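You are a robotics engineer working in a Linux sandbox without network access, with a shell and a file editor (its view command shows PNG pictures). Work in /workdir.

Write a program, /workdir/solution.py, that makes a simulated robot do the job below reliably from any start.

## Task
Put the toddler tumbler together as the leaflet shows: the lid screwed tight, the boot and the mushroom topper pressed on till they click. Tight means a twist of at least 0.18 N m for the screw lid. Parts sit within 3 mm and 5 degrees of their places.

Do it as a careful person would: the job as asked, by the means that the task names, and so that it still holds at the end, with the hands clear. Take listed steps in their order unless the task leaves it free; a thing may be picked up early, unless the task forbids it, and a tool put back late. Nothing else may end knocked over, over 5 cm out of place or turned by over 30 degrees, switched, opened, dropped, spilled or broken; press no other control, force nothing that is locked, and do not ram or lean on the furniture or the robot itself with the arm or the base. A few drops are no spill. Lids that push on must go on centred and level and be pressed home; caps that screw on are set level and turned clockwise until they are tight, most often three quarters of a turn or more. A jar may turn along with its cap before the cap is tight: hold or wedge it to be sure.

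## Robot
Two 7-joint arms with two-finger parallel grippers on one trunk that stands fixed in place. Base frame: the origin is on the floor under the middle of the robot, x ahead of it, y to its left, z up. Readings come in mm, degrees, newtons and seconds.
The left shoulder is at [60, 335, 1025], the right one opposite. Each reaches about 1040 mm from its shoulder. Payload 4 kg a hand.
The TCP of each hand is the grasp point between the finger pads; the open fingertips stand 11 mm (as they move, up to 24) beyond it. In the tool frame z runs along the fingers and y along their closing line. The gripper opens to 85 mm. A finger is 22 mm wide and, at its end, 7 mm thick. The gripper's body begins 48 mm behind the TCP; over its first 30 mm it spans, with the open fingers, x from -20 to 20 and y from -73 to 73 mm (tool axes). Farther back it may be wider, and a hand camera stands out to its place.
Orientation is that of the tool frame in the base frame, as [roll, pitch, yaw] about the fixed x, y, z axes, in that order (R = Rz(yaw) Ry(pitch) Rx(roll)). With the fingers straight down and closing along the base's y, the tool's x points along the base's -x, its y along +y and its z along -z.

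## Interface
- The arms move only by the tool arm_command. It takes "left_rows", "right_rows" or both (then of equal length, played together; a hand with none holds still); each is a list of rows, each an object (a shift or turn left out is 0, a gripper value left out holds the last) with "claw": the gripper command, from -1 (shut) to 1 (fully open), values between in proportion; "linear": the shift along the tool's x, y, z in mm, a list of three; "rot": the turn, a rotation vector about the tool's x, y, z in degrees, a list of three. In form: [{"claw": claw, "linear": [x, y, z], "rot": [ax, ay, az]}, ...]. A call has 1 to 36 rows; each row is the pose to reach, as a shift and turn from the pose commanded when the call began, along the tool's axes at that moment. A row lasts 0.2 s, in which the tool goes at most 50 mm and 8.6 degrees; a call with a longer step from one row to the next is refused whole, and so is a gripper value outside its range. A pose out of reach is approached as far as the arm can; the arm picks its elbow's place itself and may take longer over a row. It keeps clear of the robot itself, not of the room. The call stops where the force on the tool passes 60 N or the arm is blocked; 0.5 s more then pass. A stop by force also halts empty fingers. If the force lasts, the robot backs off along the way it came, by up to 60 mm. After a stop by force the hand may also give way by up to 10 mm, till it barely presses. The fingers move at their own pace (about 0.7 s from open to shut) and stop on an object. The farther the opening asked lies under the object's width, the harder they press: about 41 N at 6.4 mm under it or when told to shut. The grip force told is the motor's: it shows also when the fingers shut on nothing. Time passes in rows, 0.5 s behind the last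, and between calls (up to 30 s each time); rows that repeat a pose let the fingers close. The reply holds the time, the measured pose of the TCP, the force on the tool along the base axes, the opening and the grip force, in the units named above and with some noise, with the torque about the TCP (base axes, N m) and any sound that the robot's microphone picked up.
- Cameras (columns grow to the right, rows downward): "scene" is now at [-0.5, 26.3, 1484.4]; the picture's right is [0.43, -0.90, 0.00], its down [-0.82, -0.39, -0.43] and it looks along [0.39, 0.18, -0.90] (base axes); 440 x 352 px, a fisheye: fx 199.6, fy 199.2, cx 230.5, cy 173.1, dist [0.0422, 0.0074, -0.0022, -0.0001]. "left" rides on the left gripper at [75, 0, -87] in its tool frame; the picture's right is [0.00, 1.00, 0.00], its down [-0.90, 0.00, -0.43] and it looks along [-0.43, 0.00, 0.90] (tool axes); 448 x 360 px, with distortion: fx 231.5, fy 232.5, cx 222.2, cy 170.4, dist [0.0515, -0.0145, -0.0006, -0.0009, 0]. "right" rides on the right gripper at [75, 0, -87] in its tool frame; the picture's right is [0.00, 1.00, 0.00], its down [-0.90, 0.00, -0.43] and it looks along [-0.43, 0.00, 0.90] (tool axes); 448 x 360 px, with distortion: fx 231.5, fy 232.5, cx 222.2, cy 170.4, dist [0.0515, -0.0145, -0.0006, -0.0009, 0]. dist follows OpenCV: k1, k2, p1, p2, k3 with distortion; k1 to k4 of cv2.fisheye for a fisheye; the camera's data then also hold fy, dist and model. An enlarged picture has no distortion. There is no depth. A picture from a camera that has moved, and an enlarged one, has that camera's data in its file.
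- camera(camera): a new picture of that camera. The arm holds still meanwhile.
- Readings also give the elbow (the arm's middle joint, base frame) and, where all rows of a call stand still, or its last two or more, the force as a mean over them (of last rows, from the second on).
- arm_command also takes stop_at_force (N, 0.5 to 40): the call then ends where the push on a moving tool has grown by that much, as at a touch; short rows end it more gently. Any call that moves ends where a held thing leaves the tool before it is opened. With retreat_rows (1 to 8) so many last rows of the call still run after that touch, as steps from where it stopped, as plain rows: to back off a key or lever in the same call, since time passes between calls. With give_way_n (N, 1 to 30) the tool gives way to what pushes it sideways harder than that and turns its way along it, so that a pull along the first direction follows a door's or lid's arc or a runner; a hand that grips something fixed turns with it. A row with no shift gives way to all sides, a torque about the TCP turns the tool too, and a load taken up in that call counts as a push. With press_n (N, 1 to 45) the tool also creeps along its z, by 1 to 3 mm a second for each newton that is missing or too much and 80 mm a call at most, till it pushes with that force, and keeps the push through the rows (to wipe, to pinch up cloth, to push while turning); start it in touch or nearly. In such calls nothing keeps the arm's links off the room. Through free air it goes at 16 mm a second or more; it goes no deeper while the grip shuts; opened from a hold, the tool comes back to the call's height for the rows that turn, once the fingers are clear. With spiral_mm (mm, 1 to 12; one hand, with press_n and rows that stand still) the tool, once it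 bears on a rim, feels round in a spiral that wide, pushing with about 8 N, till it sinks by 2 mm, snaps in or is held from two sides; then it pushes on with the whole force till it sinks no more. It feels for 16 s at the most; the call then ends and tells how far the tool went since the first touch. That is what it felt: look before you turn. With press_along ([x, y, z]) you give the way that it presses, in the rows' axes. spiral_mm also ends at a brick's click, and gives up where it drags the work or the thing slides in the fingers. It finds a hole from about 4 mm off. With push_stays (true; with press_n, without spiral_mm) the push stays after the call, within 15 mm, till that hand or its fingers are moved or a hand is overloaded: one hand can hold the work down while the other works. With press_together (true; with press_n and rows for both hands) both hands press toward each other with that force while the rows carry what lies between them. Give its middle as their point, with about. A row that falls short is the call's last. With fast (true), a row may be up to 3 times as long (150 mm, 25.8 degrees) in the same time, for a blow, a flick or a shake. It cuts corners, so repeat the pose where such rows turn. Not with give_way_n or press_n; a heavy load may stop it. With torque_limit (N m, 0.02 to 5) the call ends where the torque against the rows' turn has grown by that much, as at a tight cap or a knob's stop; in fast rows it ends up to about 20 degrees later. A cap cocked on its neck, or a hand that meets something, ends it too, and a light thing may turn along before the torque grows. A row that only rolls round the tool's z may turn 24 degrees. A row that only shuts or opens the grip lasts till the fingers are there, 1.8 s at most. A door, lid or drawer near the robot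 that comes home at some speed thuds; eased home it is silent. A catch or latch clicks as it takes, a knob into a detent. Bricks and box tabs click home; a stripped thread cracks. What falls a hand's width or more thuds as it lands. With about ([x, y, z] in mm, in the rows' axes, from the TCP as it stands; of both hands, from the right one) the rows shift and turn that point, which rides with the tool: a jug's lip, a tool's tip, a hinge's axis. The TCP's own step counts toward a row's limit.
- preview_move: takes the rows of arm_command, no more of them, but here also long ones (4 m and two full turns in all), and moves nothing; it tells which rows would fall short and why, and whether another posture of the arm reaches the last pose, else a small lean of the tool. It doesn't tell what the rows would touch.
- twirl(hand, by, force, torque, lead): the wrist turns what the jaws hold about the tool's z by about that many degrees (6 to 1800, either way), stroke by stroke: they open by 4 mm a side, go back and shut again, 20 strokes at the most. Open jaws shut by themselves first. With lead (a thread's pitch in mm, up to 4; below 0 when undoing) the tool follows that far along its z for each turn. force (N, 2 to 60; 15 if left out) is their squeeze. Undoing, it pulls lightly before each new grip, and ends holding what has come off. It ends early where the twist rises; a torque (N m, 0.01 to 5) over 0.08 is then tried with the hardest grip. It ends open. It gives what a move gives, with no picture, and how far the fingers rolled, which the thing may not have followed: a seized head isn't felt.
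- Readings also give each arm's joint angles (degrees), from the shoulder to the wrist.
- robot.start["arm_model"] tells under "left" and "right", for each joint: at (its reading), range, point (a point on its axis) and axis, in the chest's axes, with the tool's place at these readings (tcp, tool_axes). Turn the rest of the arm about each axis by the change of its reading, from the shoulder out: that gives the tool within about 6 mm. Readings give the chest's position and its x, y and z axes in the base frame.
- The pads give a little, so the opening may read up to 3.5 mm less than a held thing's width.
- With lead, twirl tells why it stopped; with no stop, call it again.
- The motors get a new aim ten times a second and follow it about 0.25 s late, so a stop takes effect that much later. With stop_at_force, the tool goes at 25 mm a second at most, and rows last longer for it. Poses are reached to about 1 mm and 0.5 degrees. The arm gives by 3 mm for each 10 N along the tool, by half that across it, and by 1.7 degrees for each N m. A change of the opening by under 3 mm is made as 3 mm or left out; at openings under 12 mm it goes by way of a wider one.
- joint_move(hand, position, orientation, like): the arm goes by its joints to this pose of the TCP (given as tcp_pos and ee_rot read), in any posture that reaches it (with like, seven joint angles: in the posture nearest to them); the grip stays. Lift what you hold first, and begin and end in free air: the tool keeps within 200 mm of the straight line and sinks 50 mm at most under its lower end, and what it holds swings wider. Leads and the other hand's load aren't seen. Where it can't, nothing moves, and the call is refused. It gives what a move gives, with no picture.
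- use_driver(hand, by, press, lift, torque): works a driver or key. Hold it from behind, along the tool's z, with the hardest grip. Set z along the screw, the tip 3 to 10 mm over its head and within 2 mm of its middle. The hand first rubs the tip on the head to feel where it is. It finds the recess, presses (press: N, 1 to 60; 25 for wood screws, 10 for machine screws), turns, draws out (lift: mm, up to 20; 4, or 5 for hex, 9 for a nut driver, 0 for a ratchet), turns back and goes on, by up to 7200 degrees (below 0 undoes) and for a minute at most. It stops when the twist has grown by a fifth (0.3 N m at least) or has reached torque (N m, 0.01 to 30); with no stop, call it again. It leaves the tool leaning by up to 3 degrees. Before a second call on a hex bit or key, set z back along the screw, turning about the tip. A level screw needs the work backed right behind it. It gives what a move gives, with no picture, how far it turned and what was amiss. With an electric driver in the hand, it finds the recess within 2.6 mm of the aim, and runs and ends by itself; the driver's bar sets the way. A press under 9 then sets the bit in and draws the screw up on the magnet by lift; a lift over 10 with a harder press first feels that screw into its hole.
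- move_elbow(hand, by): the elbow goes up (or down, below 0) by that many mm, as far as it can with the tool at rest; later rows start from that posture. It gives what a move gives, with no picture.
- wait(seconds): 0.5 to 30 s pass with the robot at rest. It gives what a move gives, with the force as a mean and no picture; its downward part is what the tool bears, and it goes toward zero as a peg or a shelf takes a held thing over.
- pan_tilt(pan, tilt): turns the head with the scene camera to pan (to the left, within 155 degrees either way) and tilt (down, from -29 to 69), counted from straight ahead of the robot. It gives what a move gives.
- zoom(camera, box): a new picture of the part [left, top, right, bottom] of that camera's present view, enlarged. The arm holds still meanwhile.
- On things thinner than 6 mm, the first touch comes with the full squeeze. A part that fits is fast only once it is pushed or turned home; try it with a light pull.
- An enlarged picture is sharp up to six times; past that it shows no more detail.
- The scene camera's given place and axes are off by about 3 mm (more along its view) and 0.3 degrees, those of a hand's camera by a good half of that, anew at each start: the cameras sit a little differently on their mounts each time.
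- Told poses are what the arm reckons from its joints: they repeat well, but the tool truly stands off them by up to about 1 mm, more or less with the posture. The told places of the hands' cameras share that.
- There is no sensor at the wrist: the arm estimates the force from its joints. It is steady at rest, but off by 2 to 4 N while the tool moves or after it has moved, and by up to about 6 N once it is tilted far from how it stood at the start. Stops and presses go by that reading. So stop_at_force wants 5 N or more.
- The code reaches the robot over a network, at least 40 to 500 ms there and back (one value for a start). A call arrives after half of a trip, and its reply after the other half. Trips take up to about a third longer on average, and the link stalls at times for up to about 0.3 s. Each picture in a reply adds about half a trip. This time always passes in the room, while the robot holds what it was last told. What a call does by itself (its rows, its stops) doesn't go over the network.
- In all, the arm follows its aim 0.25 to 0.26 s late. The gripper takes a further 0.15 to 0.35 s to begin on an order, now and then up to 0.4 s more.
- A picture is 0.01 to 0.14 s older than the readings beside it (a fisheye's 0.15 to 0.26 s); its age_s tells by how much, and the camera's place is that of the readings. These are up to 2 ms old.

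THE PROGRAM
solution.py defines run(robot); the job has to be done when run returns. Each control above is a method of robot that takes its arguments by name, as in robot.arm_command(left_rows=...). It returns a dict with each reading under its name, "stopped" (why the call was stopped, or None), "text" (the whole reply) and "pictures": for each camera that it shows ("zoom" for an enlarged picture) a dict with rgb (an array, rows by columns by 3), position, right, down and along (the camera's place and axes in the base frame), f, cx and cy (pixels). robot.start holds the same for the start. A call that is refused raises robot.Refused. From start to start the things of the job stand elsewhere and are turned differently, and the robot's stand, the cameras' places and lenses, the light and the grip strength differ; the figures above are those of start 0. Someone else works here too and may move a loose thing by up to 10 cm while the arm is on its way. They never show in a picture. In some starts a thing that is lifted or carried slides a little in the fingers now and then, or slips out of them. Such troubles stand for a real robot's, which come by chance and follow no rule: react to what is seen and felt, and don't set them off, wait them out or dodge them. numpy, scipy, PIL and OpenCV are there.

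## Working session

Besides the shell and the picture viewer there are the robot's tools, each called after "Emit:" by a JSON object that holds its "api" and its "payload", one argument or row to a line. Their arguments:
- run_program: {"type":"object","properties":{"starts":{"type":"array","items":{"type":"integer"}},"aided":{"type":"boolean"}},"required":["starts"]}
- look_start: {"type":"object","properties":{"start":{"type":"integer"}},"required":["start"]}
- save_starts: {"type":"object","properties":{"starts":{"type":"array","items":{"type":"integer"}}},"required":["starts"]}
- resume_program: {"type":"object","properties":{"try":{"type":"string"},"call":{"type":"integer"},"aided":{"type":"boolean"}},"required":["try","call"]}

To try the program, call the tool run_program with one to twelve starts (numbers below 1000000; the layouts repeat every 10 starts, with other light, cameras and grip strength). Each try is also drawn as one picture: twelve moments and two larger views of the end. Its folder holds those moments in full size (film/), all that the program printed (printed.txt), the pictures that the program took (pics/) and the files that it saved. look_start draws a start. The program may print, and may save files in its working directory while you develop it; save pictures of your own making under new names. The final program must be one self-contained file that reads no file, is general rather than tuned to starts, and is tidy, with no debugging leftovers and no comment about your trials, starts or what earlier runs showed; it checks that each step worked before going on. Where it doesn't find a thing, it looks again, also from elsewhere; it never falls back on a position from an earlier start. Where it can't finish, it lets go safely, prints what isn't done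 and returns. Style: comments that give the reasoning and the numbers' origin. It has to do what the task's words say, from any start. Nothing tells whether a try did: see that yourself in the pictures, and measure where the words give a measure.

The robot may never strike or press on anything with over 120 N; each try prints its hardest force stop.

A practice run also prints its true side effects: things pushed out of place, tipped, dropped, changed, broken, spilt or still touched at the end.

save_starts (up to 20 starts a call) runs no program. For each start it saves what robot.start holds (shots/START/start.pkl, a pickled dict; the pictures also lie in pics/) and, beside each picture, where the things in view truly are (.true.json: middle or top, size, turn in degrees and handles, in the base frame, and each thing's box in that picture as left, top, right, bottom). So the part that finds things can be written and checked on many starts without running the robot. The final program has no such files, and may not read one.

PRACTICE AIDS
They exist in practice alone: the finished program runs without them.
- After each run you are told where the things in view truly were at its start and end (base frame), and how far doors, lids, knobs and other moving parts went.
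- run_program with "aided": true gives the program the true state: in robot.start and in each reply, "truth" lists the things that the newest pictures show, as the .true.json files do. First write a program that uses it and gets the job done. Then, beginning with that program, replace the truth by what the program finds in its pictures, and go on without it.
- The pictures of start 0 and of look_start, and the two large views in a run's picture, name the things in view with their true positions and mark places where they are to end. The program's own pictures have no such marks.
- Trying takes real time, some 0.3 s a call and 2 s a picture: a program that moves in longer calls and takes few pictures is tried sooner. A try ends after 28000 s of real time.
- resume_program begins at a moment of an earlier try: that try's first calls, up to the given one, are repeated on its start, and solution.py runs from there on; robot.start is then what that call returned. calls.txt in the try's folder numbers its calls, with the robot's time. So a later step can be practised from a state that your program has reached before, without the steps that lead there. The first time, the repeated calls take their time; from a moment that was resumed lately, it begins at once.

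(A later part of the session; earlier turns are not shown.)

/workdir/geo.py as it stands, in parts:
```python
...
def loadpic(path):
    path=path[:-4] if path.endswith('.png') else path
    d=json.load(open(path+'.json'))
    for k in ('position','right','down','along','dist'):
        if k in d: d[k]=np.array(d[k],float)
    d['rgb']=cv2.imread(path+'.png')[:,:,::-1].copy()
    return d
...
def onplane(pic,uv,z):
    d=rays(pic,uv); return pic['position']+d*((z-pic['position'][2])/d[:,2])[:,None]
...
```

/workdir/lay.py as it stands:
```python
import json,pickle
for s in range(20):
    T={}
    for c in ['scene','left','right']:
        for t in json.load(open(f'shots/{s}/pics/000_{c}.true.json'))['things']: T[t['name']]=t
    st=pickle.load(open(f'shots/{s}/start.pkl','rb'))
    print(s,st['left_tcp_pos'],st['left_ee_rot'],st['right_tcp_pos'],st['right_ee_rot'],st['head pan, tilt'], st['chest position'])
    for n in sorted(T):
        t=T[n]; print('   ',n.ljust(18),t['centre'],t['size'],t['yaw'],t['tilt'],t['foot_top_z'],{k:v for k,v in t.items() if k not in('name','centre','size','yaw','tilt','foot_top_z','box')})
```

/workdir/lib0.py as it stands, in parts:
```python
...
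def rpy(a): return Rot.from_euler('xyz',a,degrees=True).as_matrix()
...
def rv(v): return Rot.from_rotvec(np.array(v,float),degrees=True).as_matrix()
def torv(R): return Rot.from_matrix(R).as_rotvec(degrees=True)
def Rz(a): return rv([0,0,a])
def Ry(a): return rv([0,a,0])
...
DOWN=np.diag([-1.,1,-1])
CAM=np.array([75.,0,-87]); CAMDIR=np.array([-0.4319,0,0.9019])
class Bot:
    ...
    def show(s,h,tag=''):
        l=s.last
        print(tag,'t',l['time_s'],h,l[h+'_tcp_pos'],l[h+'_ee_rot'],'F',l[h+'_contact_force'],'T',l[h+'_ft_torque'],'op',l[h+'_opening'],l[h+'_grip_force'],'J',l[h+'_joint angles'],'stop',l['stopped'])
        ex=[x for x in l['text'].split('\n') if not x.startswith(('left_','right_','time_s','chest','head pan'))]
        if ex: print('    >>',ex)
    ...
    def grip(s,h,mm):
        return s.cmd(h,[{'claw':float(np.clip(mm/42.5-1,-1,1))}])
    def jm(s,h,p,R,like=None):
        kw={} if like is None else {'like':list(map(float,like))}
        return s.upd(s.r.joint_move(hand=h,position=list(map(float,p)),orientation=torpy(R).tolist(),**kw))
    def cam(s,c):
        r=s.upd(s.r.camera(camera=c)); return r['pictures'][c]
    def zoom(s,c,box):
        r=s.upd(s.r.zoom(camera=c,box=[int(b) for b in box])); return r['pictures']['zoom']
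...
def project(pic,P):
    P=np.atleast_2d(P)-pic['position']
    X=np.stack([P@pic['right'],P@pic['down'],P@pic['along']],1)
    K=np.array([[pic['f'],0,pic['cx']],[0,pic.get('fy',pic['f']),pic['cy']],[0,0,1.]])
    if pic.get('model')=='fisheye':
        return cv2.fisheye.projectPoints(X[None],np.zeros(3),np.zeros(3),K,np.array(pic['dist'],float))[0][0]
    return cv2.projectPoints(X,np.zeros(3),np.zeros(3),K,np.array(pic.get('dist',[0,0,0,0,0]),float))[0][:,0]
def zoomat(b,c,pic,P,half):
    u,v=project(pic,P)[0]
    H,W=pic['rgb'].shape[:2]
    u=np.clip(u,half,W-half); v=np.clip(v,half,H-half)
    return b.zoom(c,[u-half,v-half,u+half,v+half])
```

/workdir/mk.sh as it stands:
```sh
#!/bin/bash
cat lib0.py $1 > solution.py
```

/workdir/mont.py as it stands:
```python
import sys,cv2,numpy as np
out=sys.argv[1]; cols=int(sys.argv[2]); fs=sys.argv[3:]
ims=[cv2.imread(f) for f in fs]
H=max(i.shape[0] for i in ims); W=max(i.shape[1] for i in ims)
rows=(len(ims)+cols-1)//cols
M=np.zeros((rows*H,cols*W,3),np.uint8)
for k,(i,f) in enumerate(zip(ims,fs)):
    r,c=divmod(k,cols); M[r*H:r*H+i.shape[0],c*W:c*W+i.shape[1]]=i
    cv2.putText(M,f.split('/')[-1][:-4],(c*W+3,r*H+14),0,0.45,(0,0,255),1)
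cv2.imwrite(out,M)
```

```bash
cd /workdir; head -c 1500 runs/005_start4/printed.txt; echo; python3 mont.py /tmp/a.png 4 $(ls runs/005_start4/pics/*.png | tail -n +4 | grep -v _left)
```

```text
{'stopped': None, 'text': 'left hand would fall short: row 1 (row 1: joint 4 at its end (1 is at the shoulder); short by 413.0 mm and 0.0 degrees; no clear posture reaches the last pose from here)', 'left hand would fall short': 'row 1 (row 1: joint 4 at its end (1 is at the shoulder); short by 413.0 mm and 0.0 degrees; no clear posture reaches the last pose from here)', 'truth': [{'name': 'silicone boot', 'centre': [643.0, 6.0, 754.0], 'size': [66.0, 66.0, 28.0], 'yaw': 7.0, 'tilt': 0, 'foot_top_z': [740.0, 768.0]}, {'name': 'handle ring', 'centre': [597.0, 313.0, 757.0], 'size': [141.0, 62.0, 76.0], 'yaw': 111.0, 'tilt': 67, 'foot_top_z': [714.0, 800.0]}, {'name': 'drinking straw', 'centre': [715.0, -118.0, 840.0], 'size': [8.0, 8.0, 188.0], 'yaw': -60.0, 'tilt': 0, 'foot_top_z': [746.0, 934.0]}, {'name': 'toddler tumbler', 'centre': [612.0, 161.0, 769.0], 'size': [58.0, 58.0, 136.0], 'yaw': -64.0, 'tilt': 90, 'foot_top_z': [740.0, 798.0]}, {'name': 'screw lid', 'centre': [617.0, -146.0, 757.0], 'size': [57.0, 57.0, 34.0], 'yaw': -109.0, 'tilt': 0, 'foot_top_z': [740.0, 774.0]}, {'name': 'mushroom topper', 'centre': [754.0, 27.0, 753.0], 'size': [29.0, 29.0, 27.0], 'yaw': 85.0, 'tilt': 0, 'foot_top_z': [740.0, 767.0]}, {'name': 'wooden stand', 'centre': [586.0, 308.0, 784.0], 'size': [72.0, 72.0, 89.0], 'yaw': -117.0, 'tilt': 0, 'foot_top_z': [740.0, 829.0]}, {'name': 'straw holder', 'centre': [715.0, -118.0, 763.0], 'size': [60.0, 60.0, 46.0], 'yaw': -60.0, 'tilt': 0, 'foo
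```

View /tmp/a.png

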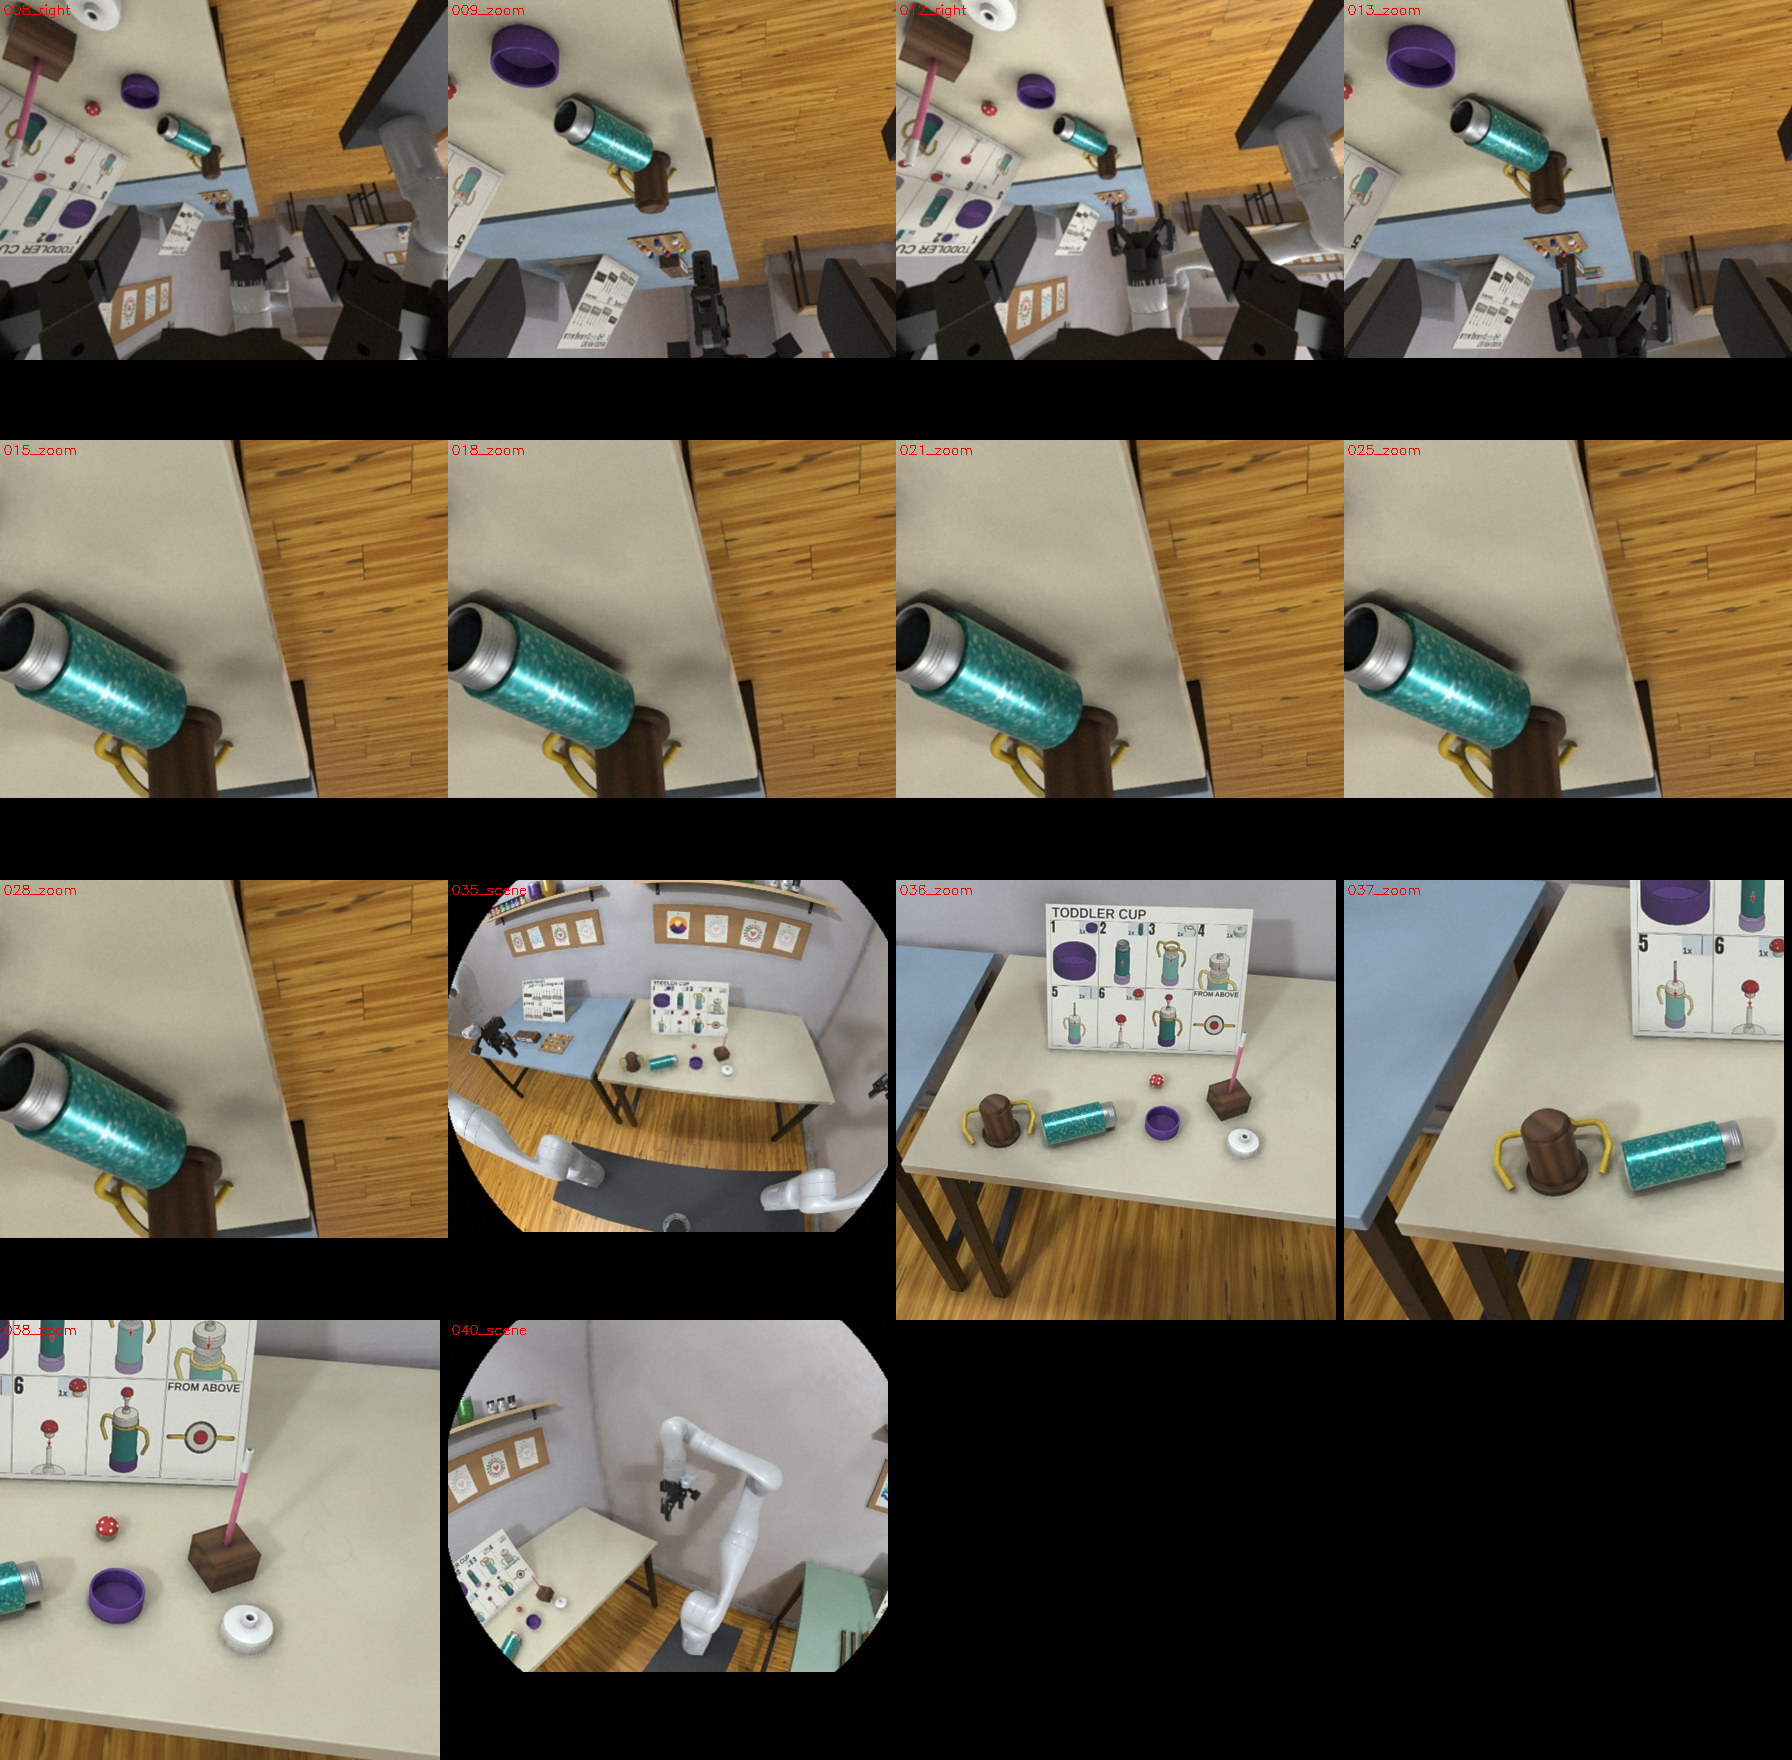

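```bash
cd /workdir
cat > meas.py <<'E'
from geo import *
import sys
def circ(r,z,n=90):
    a=np.linspace(0,2*np.pi,n,endpoint=False); return np.stack([r*np.cos(a),r*np.sin(a),np.full(n,z)],1)
def overlay(pic,curves,S=2):
    im=cv2.resize(pic['rgb'][:,:,::-1],None,fx=S,fy=S,interpolation=cv2.INTER_CUBIC)
    im=np.clip(im*(200/np.percentile(im,98)),0,255).astype(np.uint8)
    for c in curves:
        for u,v in (project(pic,c)+.5)*S-.5:
            cv2.circle(im,(int(round(u*16)),int(round(v*16))),10,(0,255,0),-1,cv2.LINE_AA,4)
    return im
def fitcircle(pics,c,r,free,L=(8,5,3,2),sel=None,axis=np.eye(3)):
    """fit circle centre c(3), radius to gradient maxima"""
    from scipy.optimize import least_squares
    from scipy.ndimage import map_coordinates,gaussian_filter
    x=np.r_[c,r].astype(float); free=np.array(free,bool)
    U=circ(1,0,120)@axis.T
    for l in L:
        obs=[]
        for k,p in enumerate(pics):
            P=x[:3]+U*x[3]; uv=project(p,P); t=np.roll(uv,-1,0)-np.roll(uv,1,0); n=np.stack([t[:,1],-t[:,0]],1); n/=np.linalg.norm(n,axis=1)[:,None]
            s=np.arange(-l,l+.01,.25); q=uv[:,None]+n[:,None]*s[None,:,None]
            g=gaussian_filter(p['rgb'].astype(float),(.8,.8,0))
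            v=np.stack([map_coordinates(g[...,c],[q[...,1],q[...,0]],order=3) for c in range(3)],-1)
            d=np.linalg.norm(np.gradient(v,axis=1),axis=2); j=d.argmax(1); ok=(j>0)&(j<len(s)-1)&(d.max(1)>.5)
            if sel:
                tow=(U@(p['position']-x[:3]))/np.linalg.norm(np.cross(axis[:,2],p['position']-x[:3]))
                ok&=(tow>.3) if sel=='near' else (tow<-.3)
            obs.append((p,U[ok],q[np.arange(len(q)),j][ok],n[ok]))
        def res(y):
            z=x.copy(); z[free]=y
            return np.concatenate([((project(p,z[:3]+u*z[3])-q)*n).sum(1) for p,u,q,n in obs])
        o=least_squares(res,x[free],loss='cauchy',f_scale=.5); x[free]=o.x
    return x,np.median(abs(o.fun))
E
python3 - <<'E'
from meas import *
np.set_printoptions(precision=2)
st=pickle.load(open('shots/0/start.pkl','rb'))
print('wall',onplane(st['pictures']['right'],[[30,10],[65,115]],0))
D='runs/004_start1/pics/'
P=[loadpic(D+f'{n:03d}_zoom') for n in (13,17)]
for p in P: print({k:v for k,v in p.items() if k!='rgb'})
x,e=fitcircle(P,[569,174,768],33,[1,1,1,1],sel='far',L=(14,8,4,2)); print('boot top outer',x,e)
ims=[overlay(p,[circ(x[3],0)+x[:3],circ(33,-28)+x[:3],circ(29.5,-1)+x[:3],circ(29.5,-25)+x[:3]]) for p in P]
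P=[loadpic(D+f'{n:03d}_zoom') for n in (20,24)]
x,e=fitcircle(P,[677,58,763],28.5,[1,1,1,1],L=(14,8,4,2)); print('lid top',x,e)
ims+=[overlay(p,[circ(x[3],0)+x[:3],circ(28.5,740)+[*x[:2],0],circ(8,774)+[*x[:2],0],circ(4.5,772)+[*x[:2],0]]) for p in P]
cv2.imwrite('/tmp/a.png',np.vstack([np.hstack(ims[:2]),np.hstack(ims[2:])]))
E
```

```text
wall [[ 195.48 -951.29    0.  ]
 [ 627.52 -941.71    0.  ]]
{'position': array([ 526.6,   70.6, 1075.6]), 'right': array([-0.,  1., -0.]), 'down': array([0.93, 0.  , 0.38]), 'along': array([ 0.38, -0.  , -0.93]), 'f': 1137.9, 'cx': -149.9, 'cy': 481.3, 'age_s': 0.029}
{'position': array([361.2, 172.6, 926. ]), 'right': array([-0.,  1., -0.]), 'down': array([0.64, 0.  , 0.77]), 'along': array([ 0.77, -0.  , -0.64]), 'f': 1127.8, 'cx': 220.1, 'cy': 176.1, 'age_s': 0.032}
boot top outer [567.46 172.42 768.84  32.6 ] 0.2595204795204318
lid top [676.79  56.22 761.21  27.68] 0.29033041099826973
```

View /tmp/a.png

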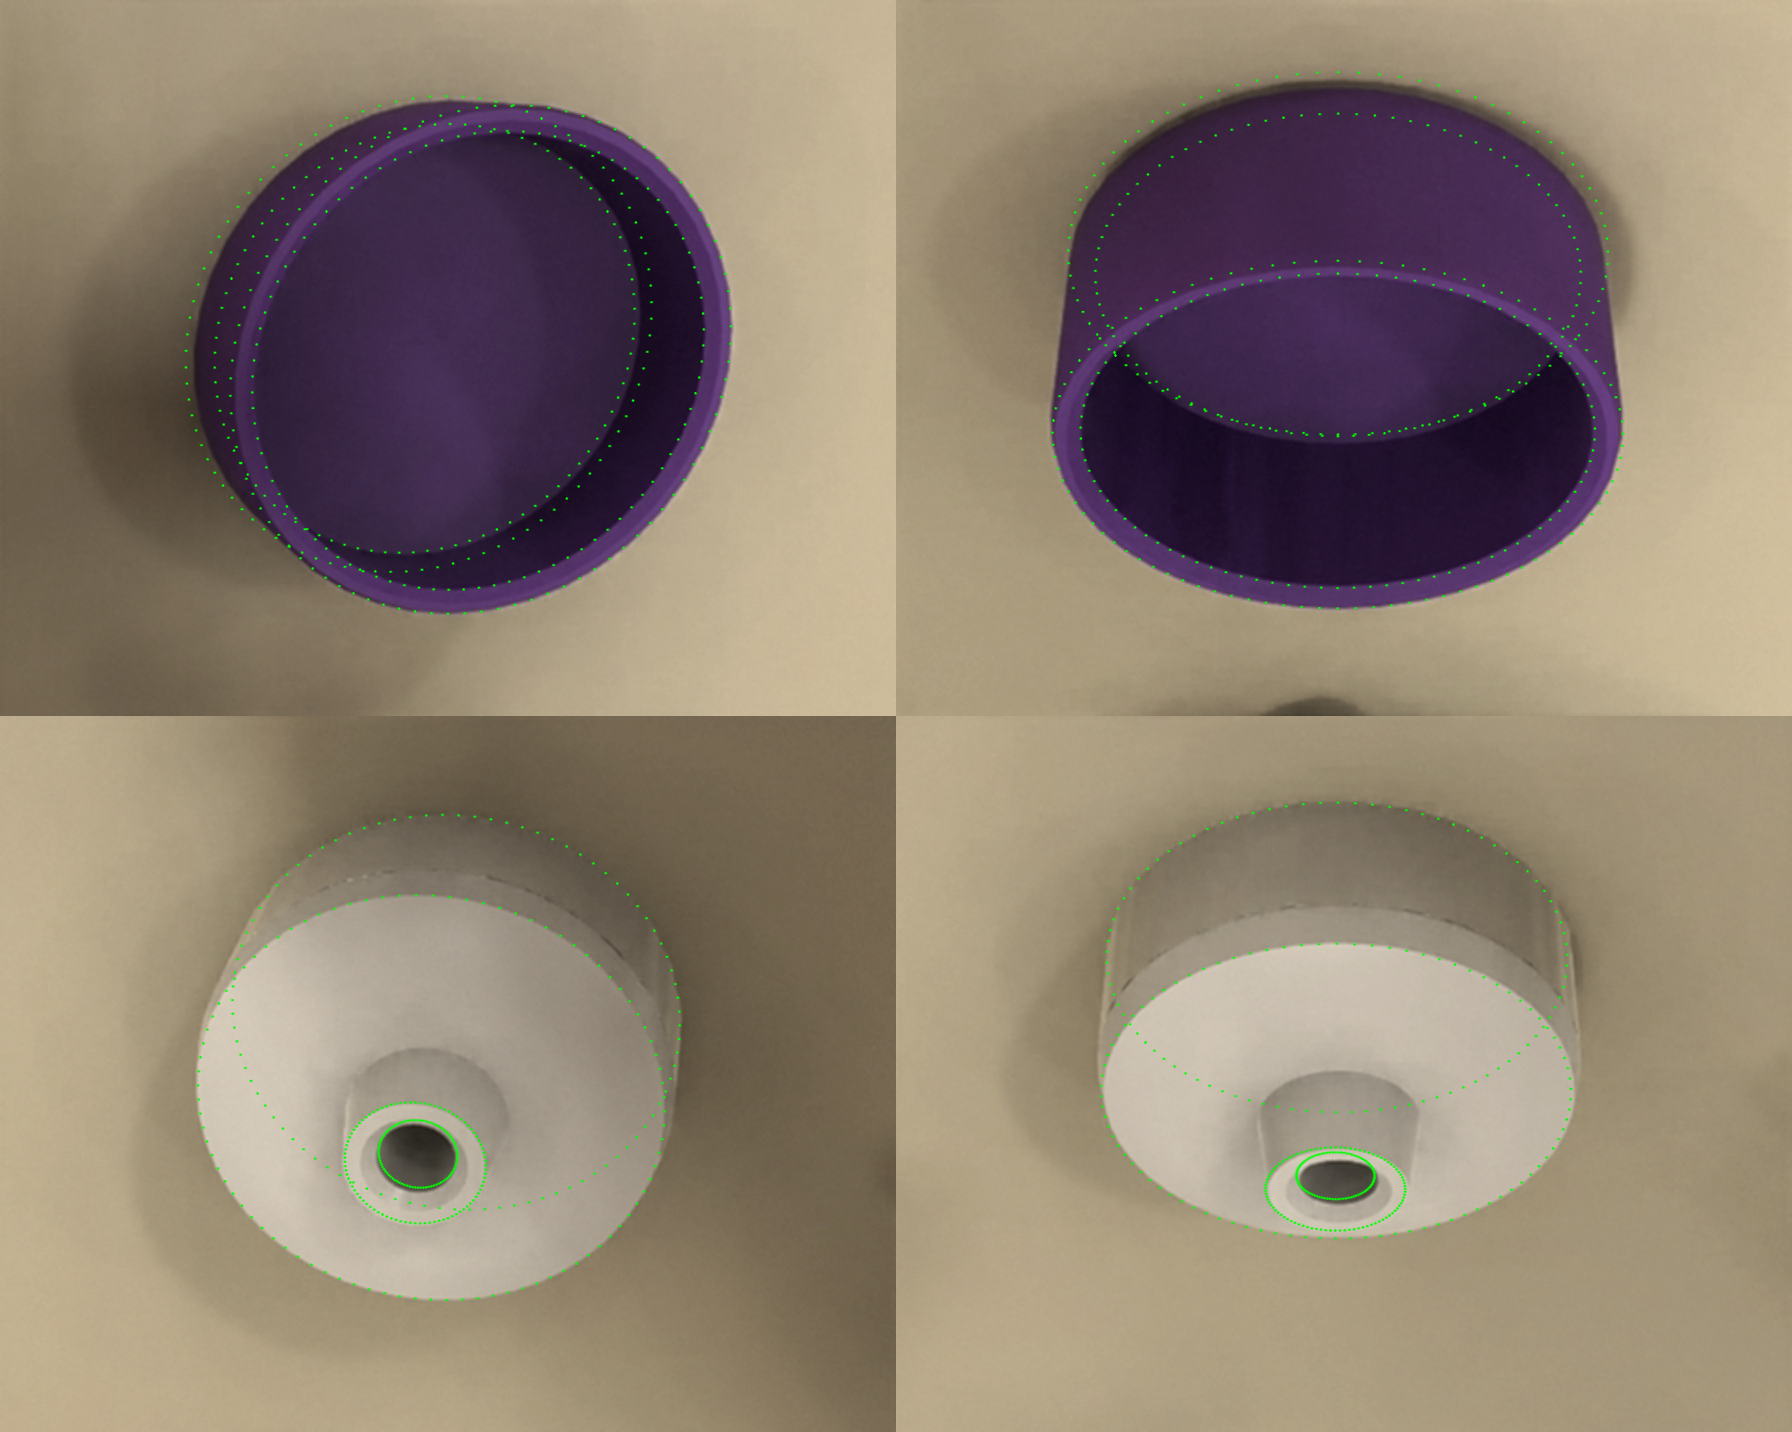

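```bash
mkdir -p /workdir/src; cd /workdir; cat > kin0.py <<'E'
class Kin:
    def __init__(self, model, chest):
        self.at=np.array(model['at'],float); self.range=np.array(model['range'],float)
        self.points=np.array(model['point'],float)+chest
        a=np.array(model['axis'],float); self.axes=a/np.linalg.norm(a,axis=1,keepdims=True)
        self.tcp=np.array(model['tcp'],float)+chest
        self.tool=Rot.from_matrix(np.array(model['tool_axes'],float).T).as_matrix()
        pts,axes,p,R=self.forward(np.zeros((1,7)))
        self.sign=np.sign(axes[0].sum(1)); self.zero_tool=R[0]
        self.shoulder=pts[0,1]*[0,0,1]+pts[0,0]*[1,1,0]
        self.upper,self.fore,self.hand=np.diff([pts[0,1,2],pts[0,3,2],pts[0,5,2],p[0,2]])
    def forward(self,q):
        q=np.atleast_2d(q); n=len(q)
        R=np.tile(np.eye(3),(n,1,1)); t=np.zeros((n,3)); pts=np.empty((n,7,3)); axes=np.empty((n,7,3))
        for j in range(7):
            pts[:,j]=R@self.points[j]+t; axes[:,j]=R@self.axes[j]
            R=R@Rot.from_rotvec(np.radians(q[:,j:j+1]-self.at[j])*self.axes[j]).as_matrix()
            t=pts[:,j]-R@self.points[j]
        return pts,axes,R@self.tcp+t,R@self.tool
    def step(self,q,p,R,damp=15.):
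        pts,axes,p0,R0=self.forward(q)
        J=np.concatenate([np.cross(axes,p0[:,None]-pts),axes*300],2)
        e=np.concatenate([p-p0,Rot.from_matrix(R@R0.transpose(0,2,1)).as_rotvec()*300],1)
        y=np.linalg.solve(J.transpose(0,2,1)@J+damp**2*np.eye(6),e[...,None])
        return q+np.degrees(J@y)[...,0],np.linalg.norm(e,axis=1)
    def inverse(self,p,R,swivels):
        w=p-R[:,2]*self.hand-self.shoulder; d=np.linalg.norm(w)
        c=(d*d-self.upper**2-self.fore**2)/(2*self.upper*self.fore)
        if abs(c)>=1: return np.zeros((0,7))
        q4=np.arccos(c); u=w/d
        up=np.array([0,0,1.])-u*u[2]; up/=np.linalg.norm(up)
        s=np.radians(swivels)[:,None]; out=np.cos(s)*up+np.sin(s)*np.cross(u,up)
        a=np.arctan2(self.fore*np.sin(q4),self.upper+self.fore*c)
        z=np.cos(a)*u+np.sin(a)*out; x=np.sin(a)*u-np.cos(a)*out
        U=np.stack([x,np.cross(z,x),z],2)
        Wr=(U@Ry(np.degrees(q4))).transpose(0,2,1)@R@self.zero_tool.T
        def zyz(M,f):
            return np.stack([np.arctan2(f*M[:,1,2],f*M[:,0,2]),f*np.arccos(np.clip(M[:,2,2],-1,1)),np.arctan2(f*M[:,2,1],-f*M[:,2,0])],1)
        q=np.vstack([np.hstack([zyz(U,f),np.full((len(U),1),q4),zyz(Wr,g)]) for f in (1,-1) for g in (1,-1)])
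        q=np.degrees(q)*self.sign
        for _ in range(3): q,e=self.step(q,p,R)
        return q[(e<3)&(self.margin(q)>0)]
    def margin(self,q): return np.minimum(q-self.range[:,0],self.range[:,1]-q).min(-1)
E
python3 - <<'E'
from geo import *
exec(open('kin0.py').read())
st=pickle.load(open('shots/1/start.pkl','rb'))
K={h:Kin(st['arm_model'][h],np.array(st['chest position'])) for h in ('left','right')}
for h,k in K.items():
    print(k.sign,k.zero_tool,k.shoulder,k.upper,k.fore,k.hand); print(k.forward(np.zeros(7))[0][0])
k=K['right']
seq=[([600.1,-59.0,1049.8],[-179.9,34.9,179.9],[25.5,23.4,-16.3,87.8,38.8,47.6,119.7]),([760.4,48.8,1001.8],[179.6,40.1,179.8],[31.6,50.2,-13.7,51.4,43.6,52.3,123.3])]
q=np.array([st['right_joint angles']])
for p,r,J in seq:
    print(k.forward(J)[2],p)
    _,_,p0,R0=k.forward(q); w=torv(R0[0].T@rpy(r))
    for t in np.linspace(0,1,20):
        for _ in range(2): q,e=k.step(q,p0[0]+(p-p0[0])*t,R0[0]@rv(w*t))
    print(q,J); q=np.array([J])
t=time.time(); print(k.inverse(np.array([560,0,900.]),DOWN,np.arange(-90,91,15.))); print(time.time()-t)
E
```

```text
[-1.  1.  1.  1.  1.  1.  1.] [[-1.  0. -0.]
 [-0. -1.  0.]
 [-0.  0.  1.]] [  60.1  330.1 1024.8] 420.74980936573684 314.39667163551235 309.4999736330742
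[[  60.1  330.1  896.4]
 [  60.1  335.5 1024.8]
 [  60.1  341.8 1235.2]
 [  60.1  335.5 1445.5]
 [  60.   329.1 1654. ]
 [  60.   328.9 1759.9]
 [  60.   328.7 1927.3]]
[ 1.  1. -1.  1. -1.  1. -1.] [[-1. -0.  0.]
 [ 0. -1.  0.]
 [ 0.  0.  1.]] [  60.1 -329.9 1024.8] 420.7104145006733 314.3895490001071 309.500121809936
[[  60.1 -329.9  896.4]
 [  60.1 -335.3 1024.8]
 [  60.2 -341.7 1235.2]
 [  60.1 -335.3 1445.5]
 [  60.1 -328.9 1653.9]
 [  60.1 -328.7 1759.9]
 [  60.1 -328.5 1927.3]]
[[ 600.5  -59.  1049.5]] [600.1, -59.0, 1049.8]
[[ 26.   23.2 -15.6  87.9  38.5  47.4 119.9]] [25.5, 23.4, -16.3, 87.8, 38.8, 47.6, 119.7]
[[ 760.5   49.6 1001.6]] [760.4, 48.8, 1001.8]
[[ 31.8  50.1 -13.2  51.6  43.2  52.1 123.4]] [31.6, 50.2, -13.7, 51.4, 43.6, 52.3, 123.3]
[[  63.1   73.7   98.8   65.5  -78.4  104.5 -174.8]
 [  57.    54.1   55.6   65.2  -42.7   80.2  172.4]
 [  50.7   49.5   38.5   64.8  -29.3   74.8  164.9]
 [  42.6   46.7   19.7   64.3  -15.    71.3  156.2]
 [  33.3   46.1    0.    63.8    0.    70.1  146.7]
 [  24.3   47.8  -19.6   63.2   15.2   71.3  137.2]
 [  16.9   51.5  -38.    62.8   30.    74.7  128.6]
 [  11.6   56.7  -54.6   62.5   43.8   79.9  121.2]
 [   8.4   62.7  -69.7   62.3   56.7   86.6  115.4]
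 [   7.    69.2  -83.7   62.2   68.7   94.3  111.1]
 [   7.4   75.8  -97.    62.2   80.4  102.7  108.5]
 [  63.1   73.7   98.8   65.4  101.5 -104.5    5.1]
 [  63.    66.8   85.4   65.4  113.   -95.5    2.6]
 [  61.1   60.1   71.1   65.3  124.8  -87.3   -1.7]
 [  57.    54.2   55.6   65.1  137.3  -80.3   -7.7]
 [  50.8   49.5   38.5   64.8  150.6  -74.8  -15.1]
 [  42.6   46.7   19.7   64.3  165.   -71.3  -23.9]
 [  24.4   47.8  -19.6   63.3 -164.8  -71.2  -42.8]
 [  16.9   51.5  -38.    62.8 -150.   -74.6  -51.5]
 [  11.6   56.7  -54.6   62.5 -136.2  -79.9  -58.9]
 [   8.4   62.7  -69.7   62.4 -123.4  -86.6  -64.7]
 [   7.    69.2  -83.7   62.3 -111.3  -94.3  -69. ]
 [   7.4   75.8  -97.    62.3  -99.6 -102.7  -71.7]
 [-120.3  -73.7  -81.9   62.3  -79.   104.5 -174.9]
 [-126.1  -55.1 -124.8   62.6  -42.9   81.3  173.6]
 [-132.   -50.3 -141.7   62.9  -29.5   75.7  166.6]
 [-139.8  -47.2 -160.3   63.4  -15.1   71.8  158.3]
 [-158.1  -47.3  160.3   64.4   15.2   70.7  139.3]
 [-165.9  -50.7  141.8   64.8   29.9   73.7  130.2]
 [-171.6  -55.8  124.9   65.1   43.7   78.9  122.3]
 [-120.3  -73.7  -81.9   62.2  101.  -104.5    5. ]
 [-120.4  -67.2  -95.3   62.2  112.6  -96.1    2.8]
 [-122.3  -60.9 -109.4   62.3  124.5  -88.2   -1.1]
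 [-126.   -55.1 -124.8   62.5  137.1  -81.3   -6.5]
 [-131.9  -50.4 -141.7   62.9  150.5  -75.7  -13.4]
 [-139.8  -47.2 -160.3   63.3  164.9  -71.8  -21.8]
 [-158.   -47.3  160.3   64.4 -164.8  -70.7  -40.7]
 [-165.8  -50.6  141.8   64.9 -150.1  -73.7  -49.9]
 [-171.5  -55.7  124.9   65.2 -136.3  -78.8  -57.8]
 [-175.   -62.   109.7   65.4 -123.5  -85.7  -64.2]]
0.002427339553833008
```

```bash
cd /workdir; cat kin0.py >> lib0.py; cat >> lib0.py <<'E'
def goto(b,h,p,R,margin=12):
    if not hasattr(b,'K'): b.K={k:Kin(b.r.start['arm_model'][k],np.array(b.r.start['chest position'])) for k in ('left','right')}
    k=b.K[h]; q=k.inverse(np.array(p,float),R,np.arange(-70,71,5.))
    q=q[k.margin(q)>margin]
    if not len(q): print('no ik',p); return None
    el=k.forward(q)[0][:,3]
    c=np.linalg.norm(q-b.last[h+'_joint angles'],axis=1)-el[:,2]*.5-np.minimum(k.margin(q),30)*3
    q=q[c.argmin()]
    try: r=b.jm(h,p,R,q)
    except b.r.Refused as e: print('refused',e); return None
    print('   planned',q); return r
def view(b,h,target,dist,az,el,flip=False):
    """camera looks toward azimuth az, el degrees below level"""
    R=Rz(az)@Ry(el-64.4)@DOWN
    if flip: R=Rz(az)@Ry(el-115.6)@DOWN@Rz(180)
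    c=np.array(target,float)-R@CAMDIR*dist
    return goto(b,h,c-R@CAM,R)
E
cat > e3.py <<'E'
def run(robot):
    b=Bot(robot)
    goto(b,'right',[350,-400,1100],DOWN)
    goto(b,'left',[500,200,1000],DOWN); b.show('left')
    view(b,'right',[500,200,1070],450,90,0,True); b.show('right')
    b.zoom('right',[222-100,170-80,222+100,170+80])
    for op in (85,60,30,0):
        b.grip('left',op)
        b.zoom('left',[0,100,448,360])
        if op in(85,0): b.zoom('right',[222-50,170-20,222+50,170+60])
    goto(b,'left',[500,200,1000],Rz(90)@DOWN); b.show('left')
    for op in (0,30,60,85):
        b.grip('left',op)
        b.zoom('right',[222-60,170-40,222+60,170+56])
    b.zoom('right',[222-100,170-80,222+100,170+80])
    goto(b,'right',[350,-400,1100],DOWN)
    b.cam('left')
    for n,half,d in (('handle ring',70,290),('toddler tumbler',70,290),('mushroom topper',30,250),('wooden stand',60,320)):
        P=b.truth[n]['centre']
        for az,el in ((0,75),(-50,40),(30,35)):
            if view(b,'left',P,d,az,el): b.zoom('left',[222-half,170-half*.8,222+half,170+half*.8]); b.show('left',n)
    goto(b,'left',[350,400,1100],DOWN)
    b.cam('right')
    P=np.array(b.truth['drinking straw']['centre'])
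    for az,el in ((-20,30),(50,30)):
        if view(b,'right',P,330,az,el):
            pic=b.cam('right'); zoomat(b,'right',pic,P+[0,0,75],32); zoomat(b,'right',pic,P+[0,0,-70],40); b.show('right')
E
./mk.sh e3.py
```

```text
(no output)
```

Emit:
{"api": "run_program", "payload": {
  "starts": [5],
  "aided": true
}}

```text
start 5: the program ran to its end; ended at 93 s after 54 calls; force stops 0; side effects: none; picture: runs/006_start5/film.png
truly, at the start (base frame, mm): silicone boot middle [593.0, -51.0, 754.0], turned -89.0 degrees; handle ring middle [555.0, 283.0, 757.0], turned -146.0 degrees; drinking straw middle [700.0, -189.0, 840.0], turned -83.0 degrees; toddler tumbler middle [709.0, 286.0, 769.0], turned 76.0 degrees; screw lid middle [646.0, 60.0, 757.0], turned 110.0 degrees; mushroom topper middle [750.0, 53.0, 753.0], turned 45.0 degrees; straw holder middle [700.0, -189.0, 763.0], turned -83.0 degrees
truly, at the end (base frame, mm): silicone boot middle [593.0, -51.0, 754.0], turned -89.0 degrees; handle ring middle [555.0, 283.0, 757.0], turned -146.0 degrees; drinking straw middle [700.0, -189.0, 840.0], turned -83.0 degrees; toddler tumbler middle [709.0, 286.0, 769.0], turned 76.0 degrees; screw lid middle [646.0, 60.0, 757.0], turned 110.0 degrees; mushroom topper middle [750.0, 53.0, 753.0], turned 45.0 degrees; straw holder middle [700.0, -189.0, 763.0], turned -83.0 degrees
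e
   planned [-22.8  22.2   0.  116.8 142.  -39.9 102.2]
handle ring t 33.3 left [479.1, 373.2, 895.4] [179.9, 24.3, 129.9] F [-0.8, 0.0, -0.5] T [0.1, -0.24, 0.17] op 84.7 0.0 J [-21.3, 22.1, 1.8, 116.8, 141.3, -40.2, 102.8] stop None
   planned [ 26.2  21.  -13.1 127.   60.8  37.1  60.5]
handle ring t 38.3 left [442.2, 218.0, 884.2] [180.0, 29.5, -150.2] F [-1.6, 2.9, -0.1] T [-0.3, -0.21, -0.18] op 84.7 0.0 J [25.7, 21.1, -13.9, 127.2, 61.5, 37.3, 59.9] stop None
no ik [691.7 286.  949.8]
   planned [-11.5  36.4   8.   87.4 144.7 -52.2  88.6]
toddler tumbler t 43.7 left [633.1, 376.9, 907.2] [-179.9, 24.5, 129.9] F [-1.6, 0.1, -0.2] T [0.05, -0.26, 0.05] op 84.7 0.1 J [-11.2, 36.5, 8.8, 87.3, 144.0, -52.6, 89.3] stop None
   planned [ 18.1  31.9  -9.1 102.2  49.3  39.1  87.5]
toddler tumbler t 49.4 left [596.9, 221.5, 897.0] [-179.9, 29.3, -150.2] F [-0.5, 0.7, -1.5] T [-0.33, -0.11, -0.06] op 84.7 0.1 J [17.2, 31.9, -10.3, 102.3, 49.9, 39.3, 87.3] stop None
no ik [743.1  53.  895.2]
   planned [ 22.5  46.3  20.3  78.3 136.2 -45.7  67.7]
mushroom topper t 54.9 left [694.3, 120.1, 866.0] [-179.8, 24.5, 130.2] F [-4.3, 1.7, -0.2] T [-0.25, -0.63, 0.14] op 84.7 0.2 J [22.9, 46.5, 21.5, 78.2, 134.9, -46.4, 68.5] stop None
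   planned [37.4 54.6 -6.1 62.5 38.9 58.7 90. ]
mushroom topper t 61.6 left [666.2, 4.6, 857.9] [-179.7, 29.4, -150.0] F [-0.2, 3.0, -0.3] T [-0.48, 0.02, -0.25] op 84.7 0.1 J [36.9, 54.4, -7.1, 63.1, 40.0, 58.5, 89.4] stop None
no ik [665.  420.  993.8]
   planned [-24.5  38.3  15.1  77.3 143.4 -68.3 101.1]
wooden stand t 69.1 left [598.9, 528.3, 941.9] [-179.9, 24.4, 130.2] F [-0.8, -0.1, -0.5] T [-0.05, -0.34, 0.19] op 84.7 0.0 J [-23.8, 38.4, 16.5, 77.2, 142.6, -68.8, 101.5] stop None
   planned [ -0.2  21.2 -12.8 113.8  49.   31.6  99.7]
wooden stand t 75.0 left [556.6, 342.8, 928.3] [-179.9, 29.4, -149.9] F [-2.1, 0.3, -0.8] T [-0.07, -0.44, -0.21] op 84.7 0.1 J [0.0, 21.1, -12.4, 113.9, 48.8, 31.4, 99.8] stop None
   planned [ -83.3   31.2 -108.5   97.    29.5   93.4  153.9]
   planned [-113.2  -26.1 -137.7  104.    15.8   34.4  117.6]
 t 84.1 right [535.8, -129.2, 975.7] [-179.6, 34.2, 160.4] F [-1.0, 0.3, 0.5] T [-0.14, -0.27, -0.01] op 85.0 0.0 J [-111.6, -26.8, -135.1, 103.8, 12.9, 34.4, 120.5] stop None
   planned [-24.7  25.1 -10.8  99.4 142.5 -47.   89.4]
 t 92.7 right [587.8, -322.8, 976.0] [179.9, 34.4, -130.2] F [-0.8, -0.6, -0.4] T [-0.02, 0.1, -0.09] op 85.0 0.1 J [-24.1, 25.0, -10.0, 99.3, 142.2, -47.3, 89.5] stop None
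```

```bash
cd /workdir; head -8 runs/006_start5/printed.txt; Z=$(ls runs/006_start5/pics/*zoom.png); echo $Z | sed 's/runs.006_start5.pics.//g'; python3 mont.py /tmp/a.png 4 $(echo "$Z" | head -12);  python3 mont.py /tmp/b.png 4 $(echo "$Z" | tail -n +13)
```

```text
   planned [ -83.3   31.2 -108.5   97.    29.5   93.4  153.9]
   planned [ -9.2  27.9 -39.9  85.5  18.3  73.2 147.4]
 t 4.6 left [499.9, 199.8, 999.5] [-179.9, -0.2, 179.9] F [-2.5, -0.2, 2.3] T [-0.2, -0.52, 0.25] op 85.0 0.1 J [-9.5, 28.1, -40.2, 85.5, 18.3, 73.3, 147.4] stop None
refused it found no way there; nothing moved
 t 4.6 right [349.9, -399.8, 1100.0] [179.8, -0.1, -180.0] F [-0.7, 0.1, 0.2] T [-0.08, -0.15, -0.08] op 85.0 0.0 J [-82.1, 32.9, -109.6, 96.9, 30.7, 94.5, 151.9] stop None
   planned [  8.9  23.3 -10.9  86.3   4.5  70.9  69.6]
 t 15.1 left [500.0, 200.0, 999.7] [179.9, 0.0, -90.0] F [-3.0, 0.4, 0.4] T [-0.14, -0.35, -0.06] op 0.0 36.1 J [7.7, 23.4, -12.7, 86.2, 5.2, 71.0, 68.9] stop None
   planned [ -83.3   31.2 -108.5   97.    29.5   93.4  153.9]
004_zoom.png 007_zoom.png 008_zoom.png 010_zoom.png 012_zoom.png 014_zoom.png 015_zoom.png 019_zoom.png 021_zoom.png 023_zoom.png 025_zoom.png 027_zoom.png 032_zoom.png 035_zoom.png 037_zoom.png 041_zoom.png 044_zoom.png 047_zoom.png 050_zoom.png 053_zoom.png 056_zoom.png 062_zoom.png 063_zoom.png 067_zoom.png 068_zoom.png
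```

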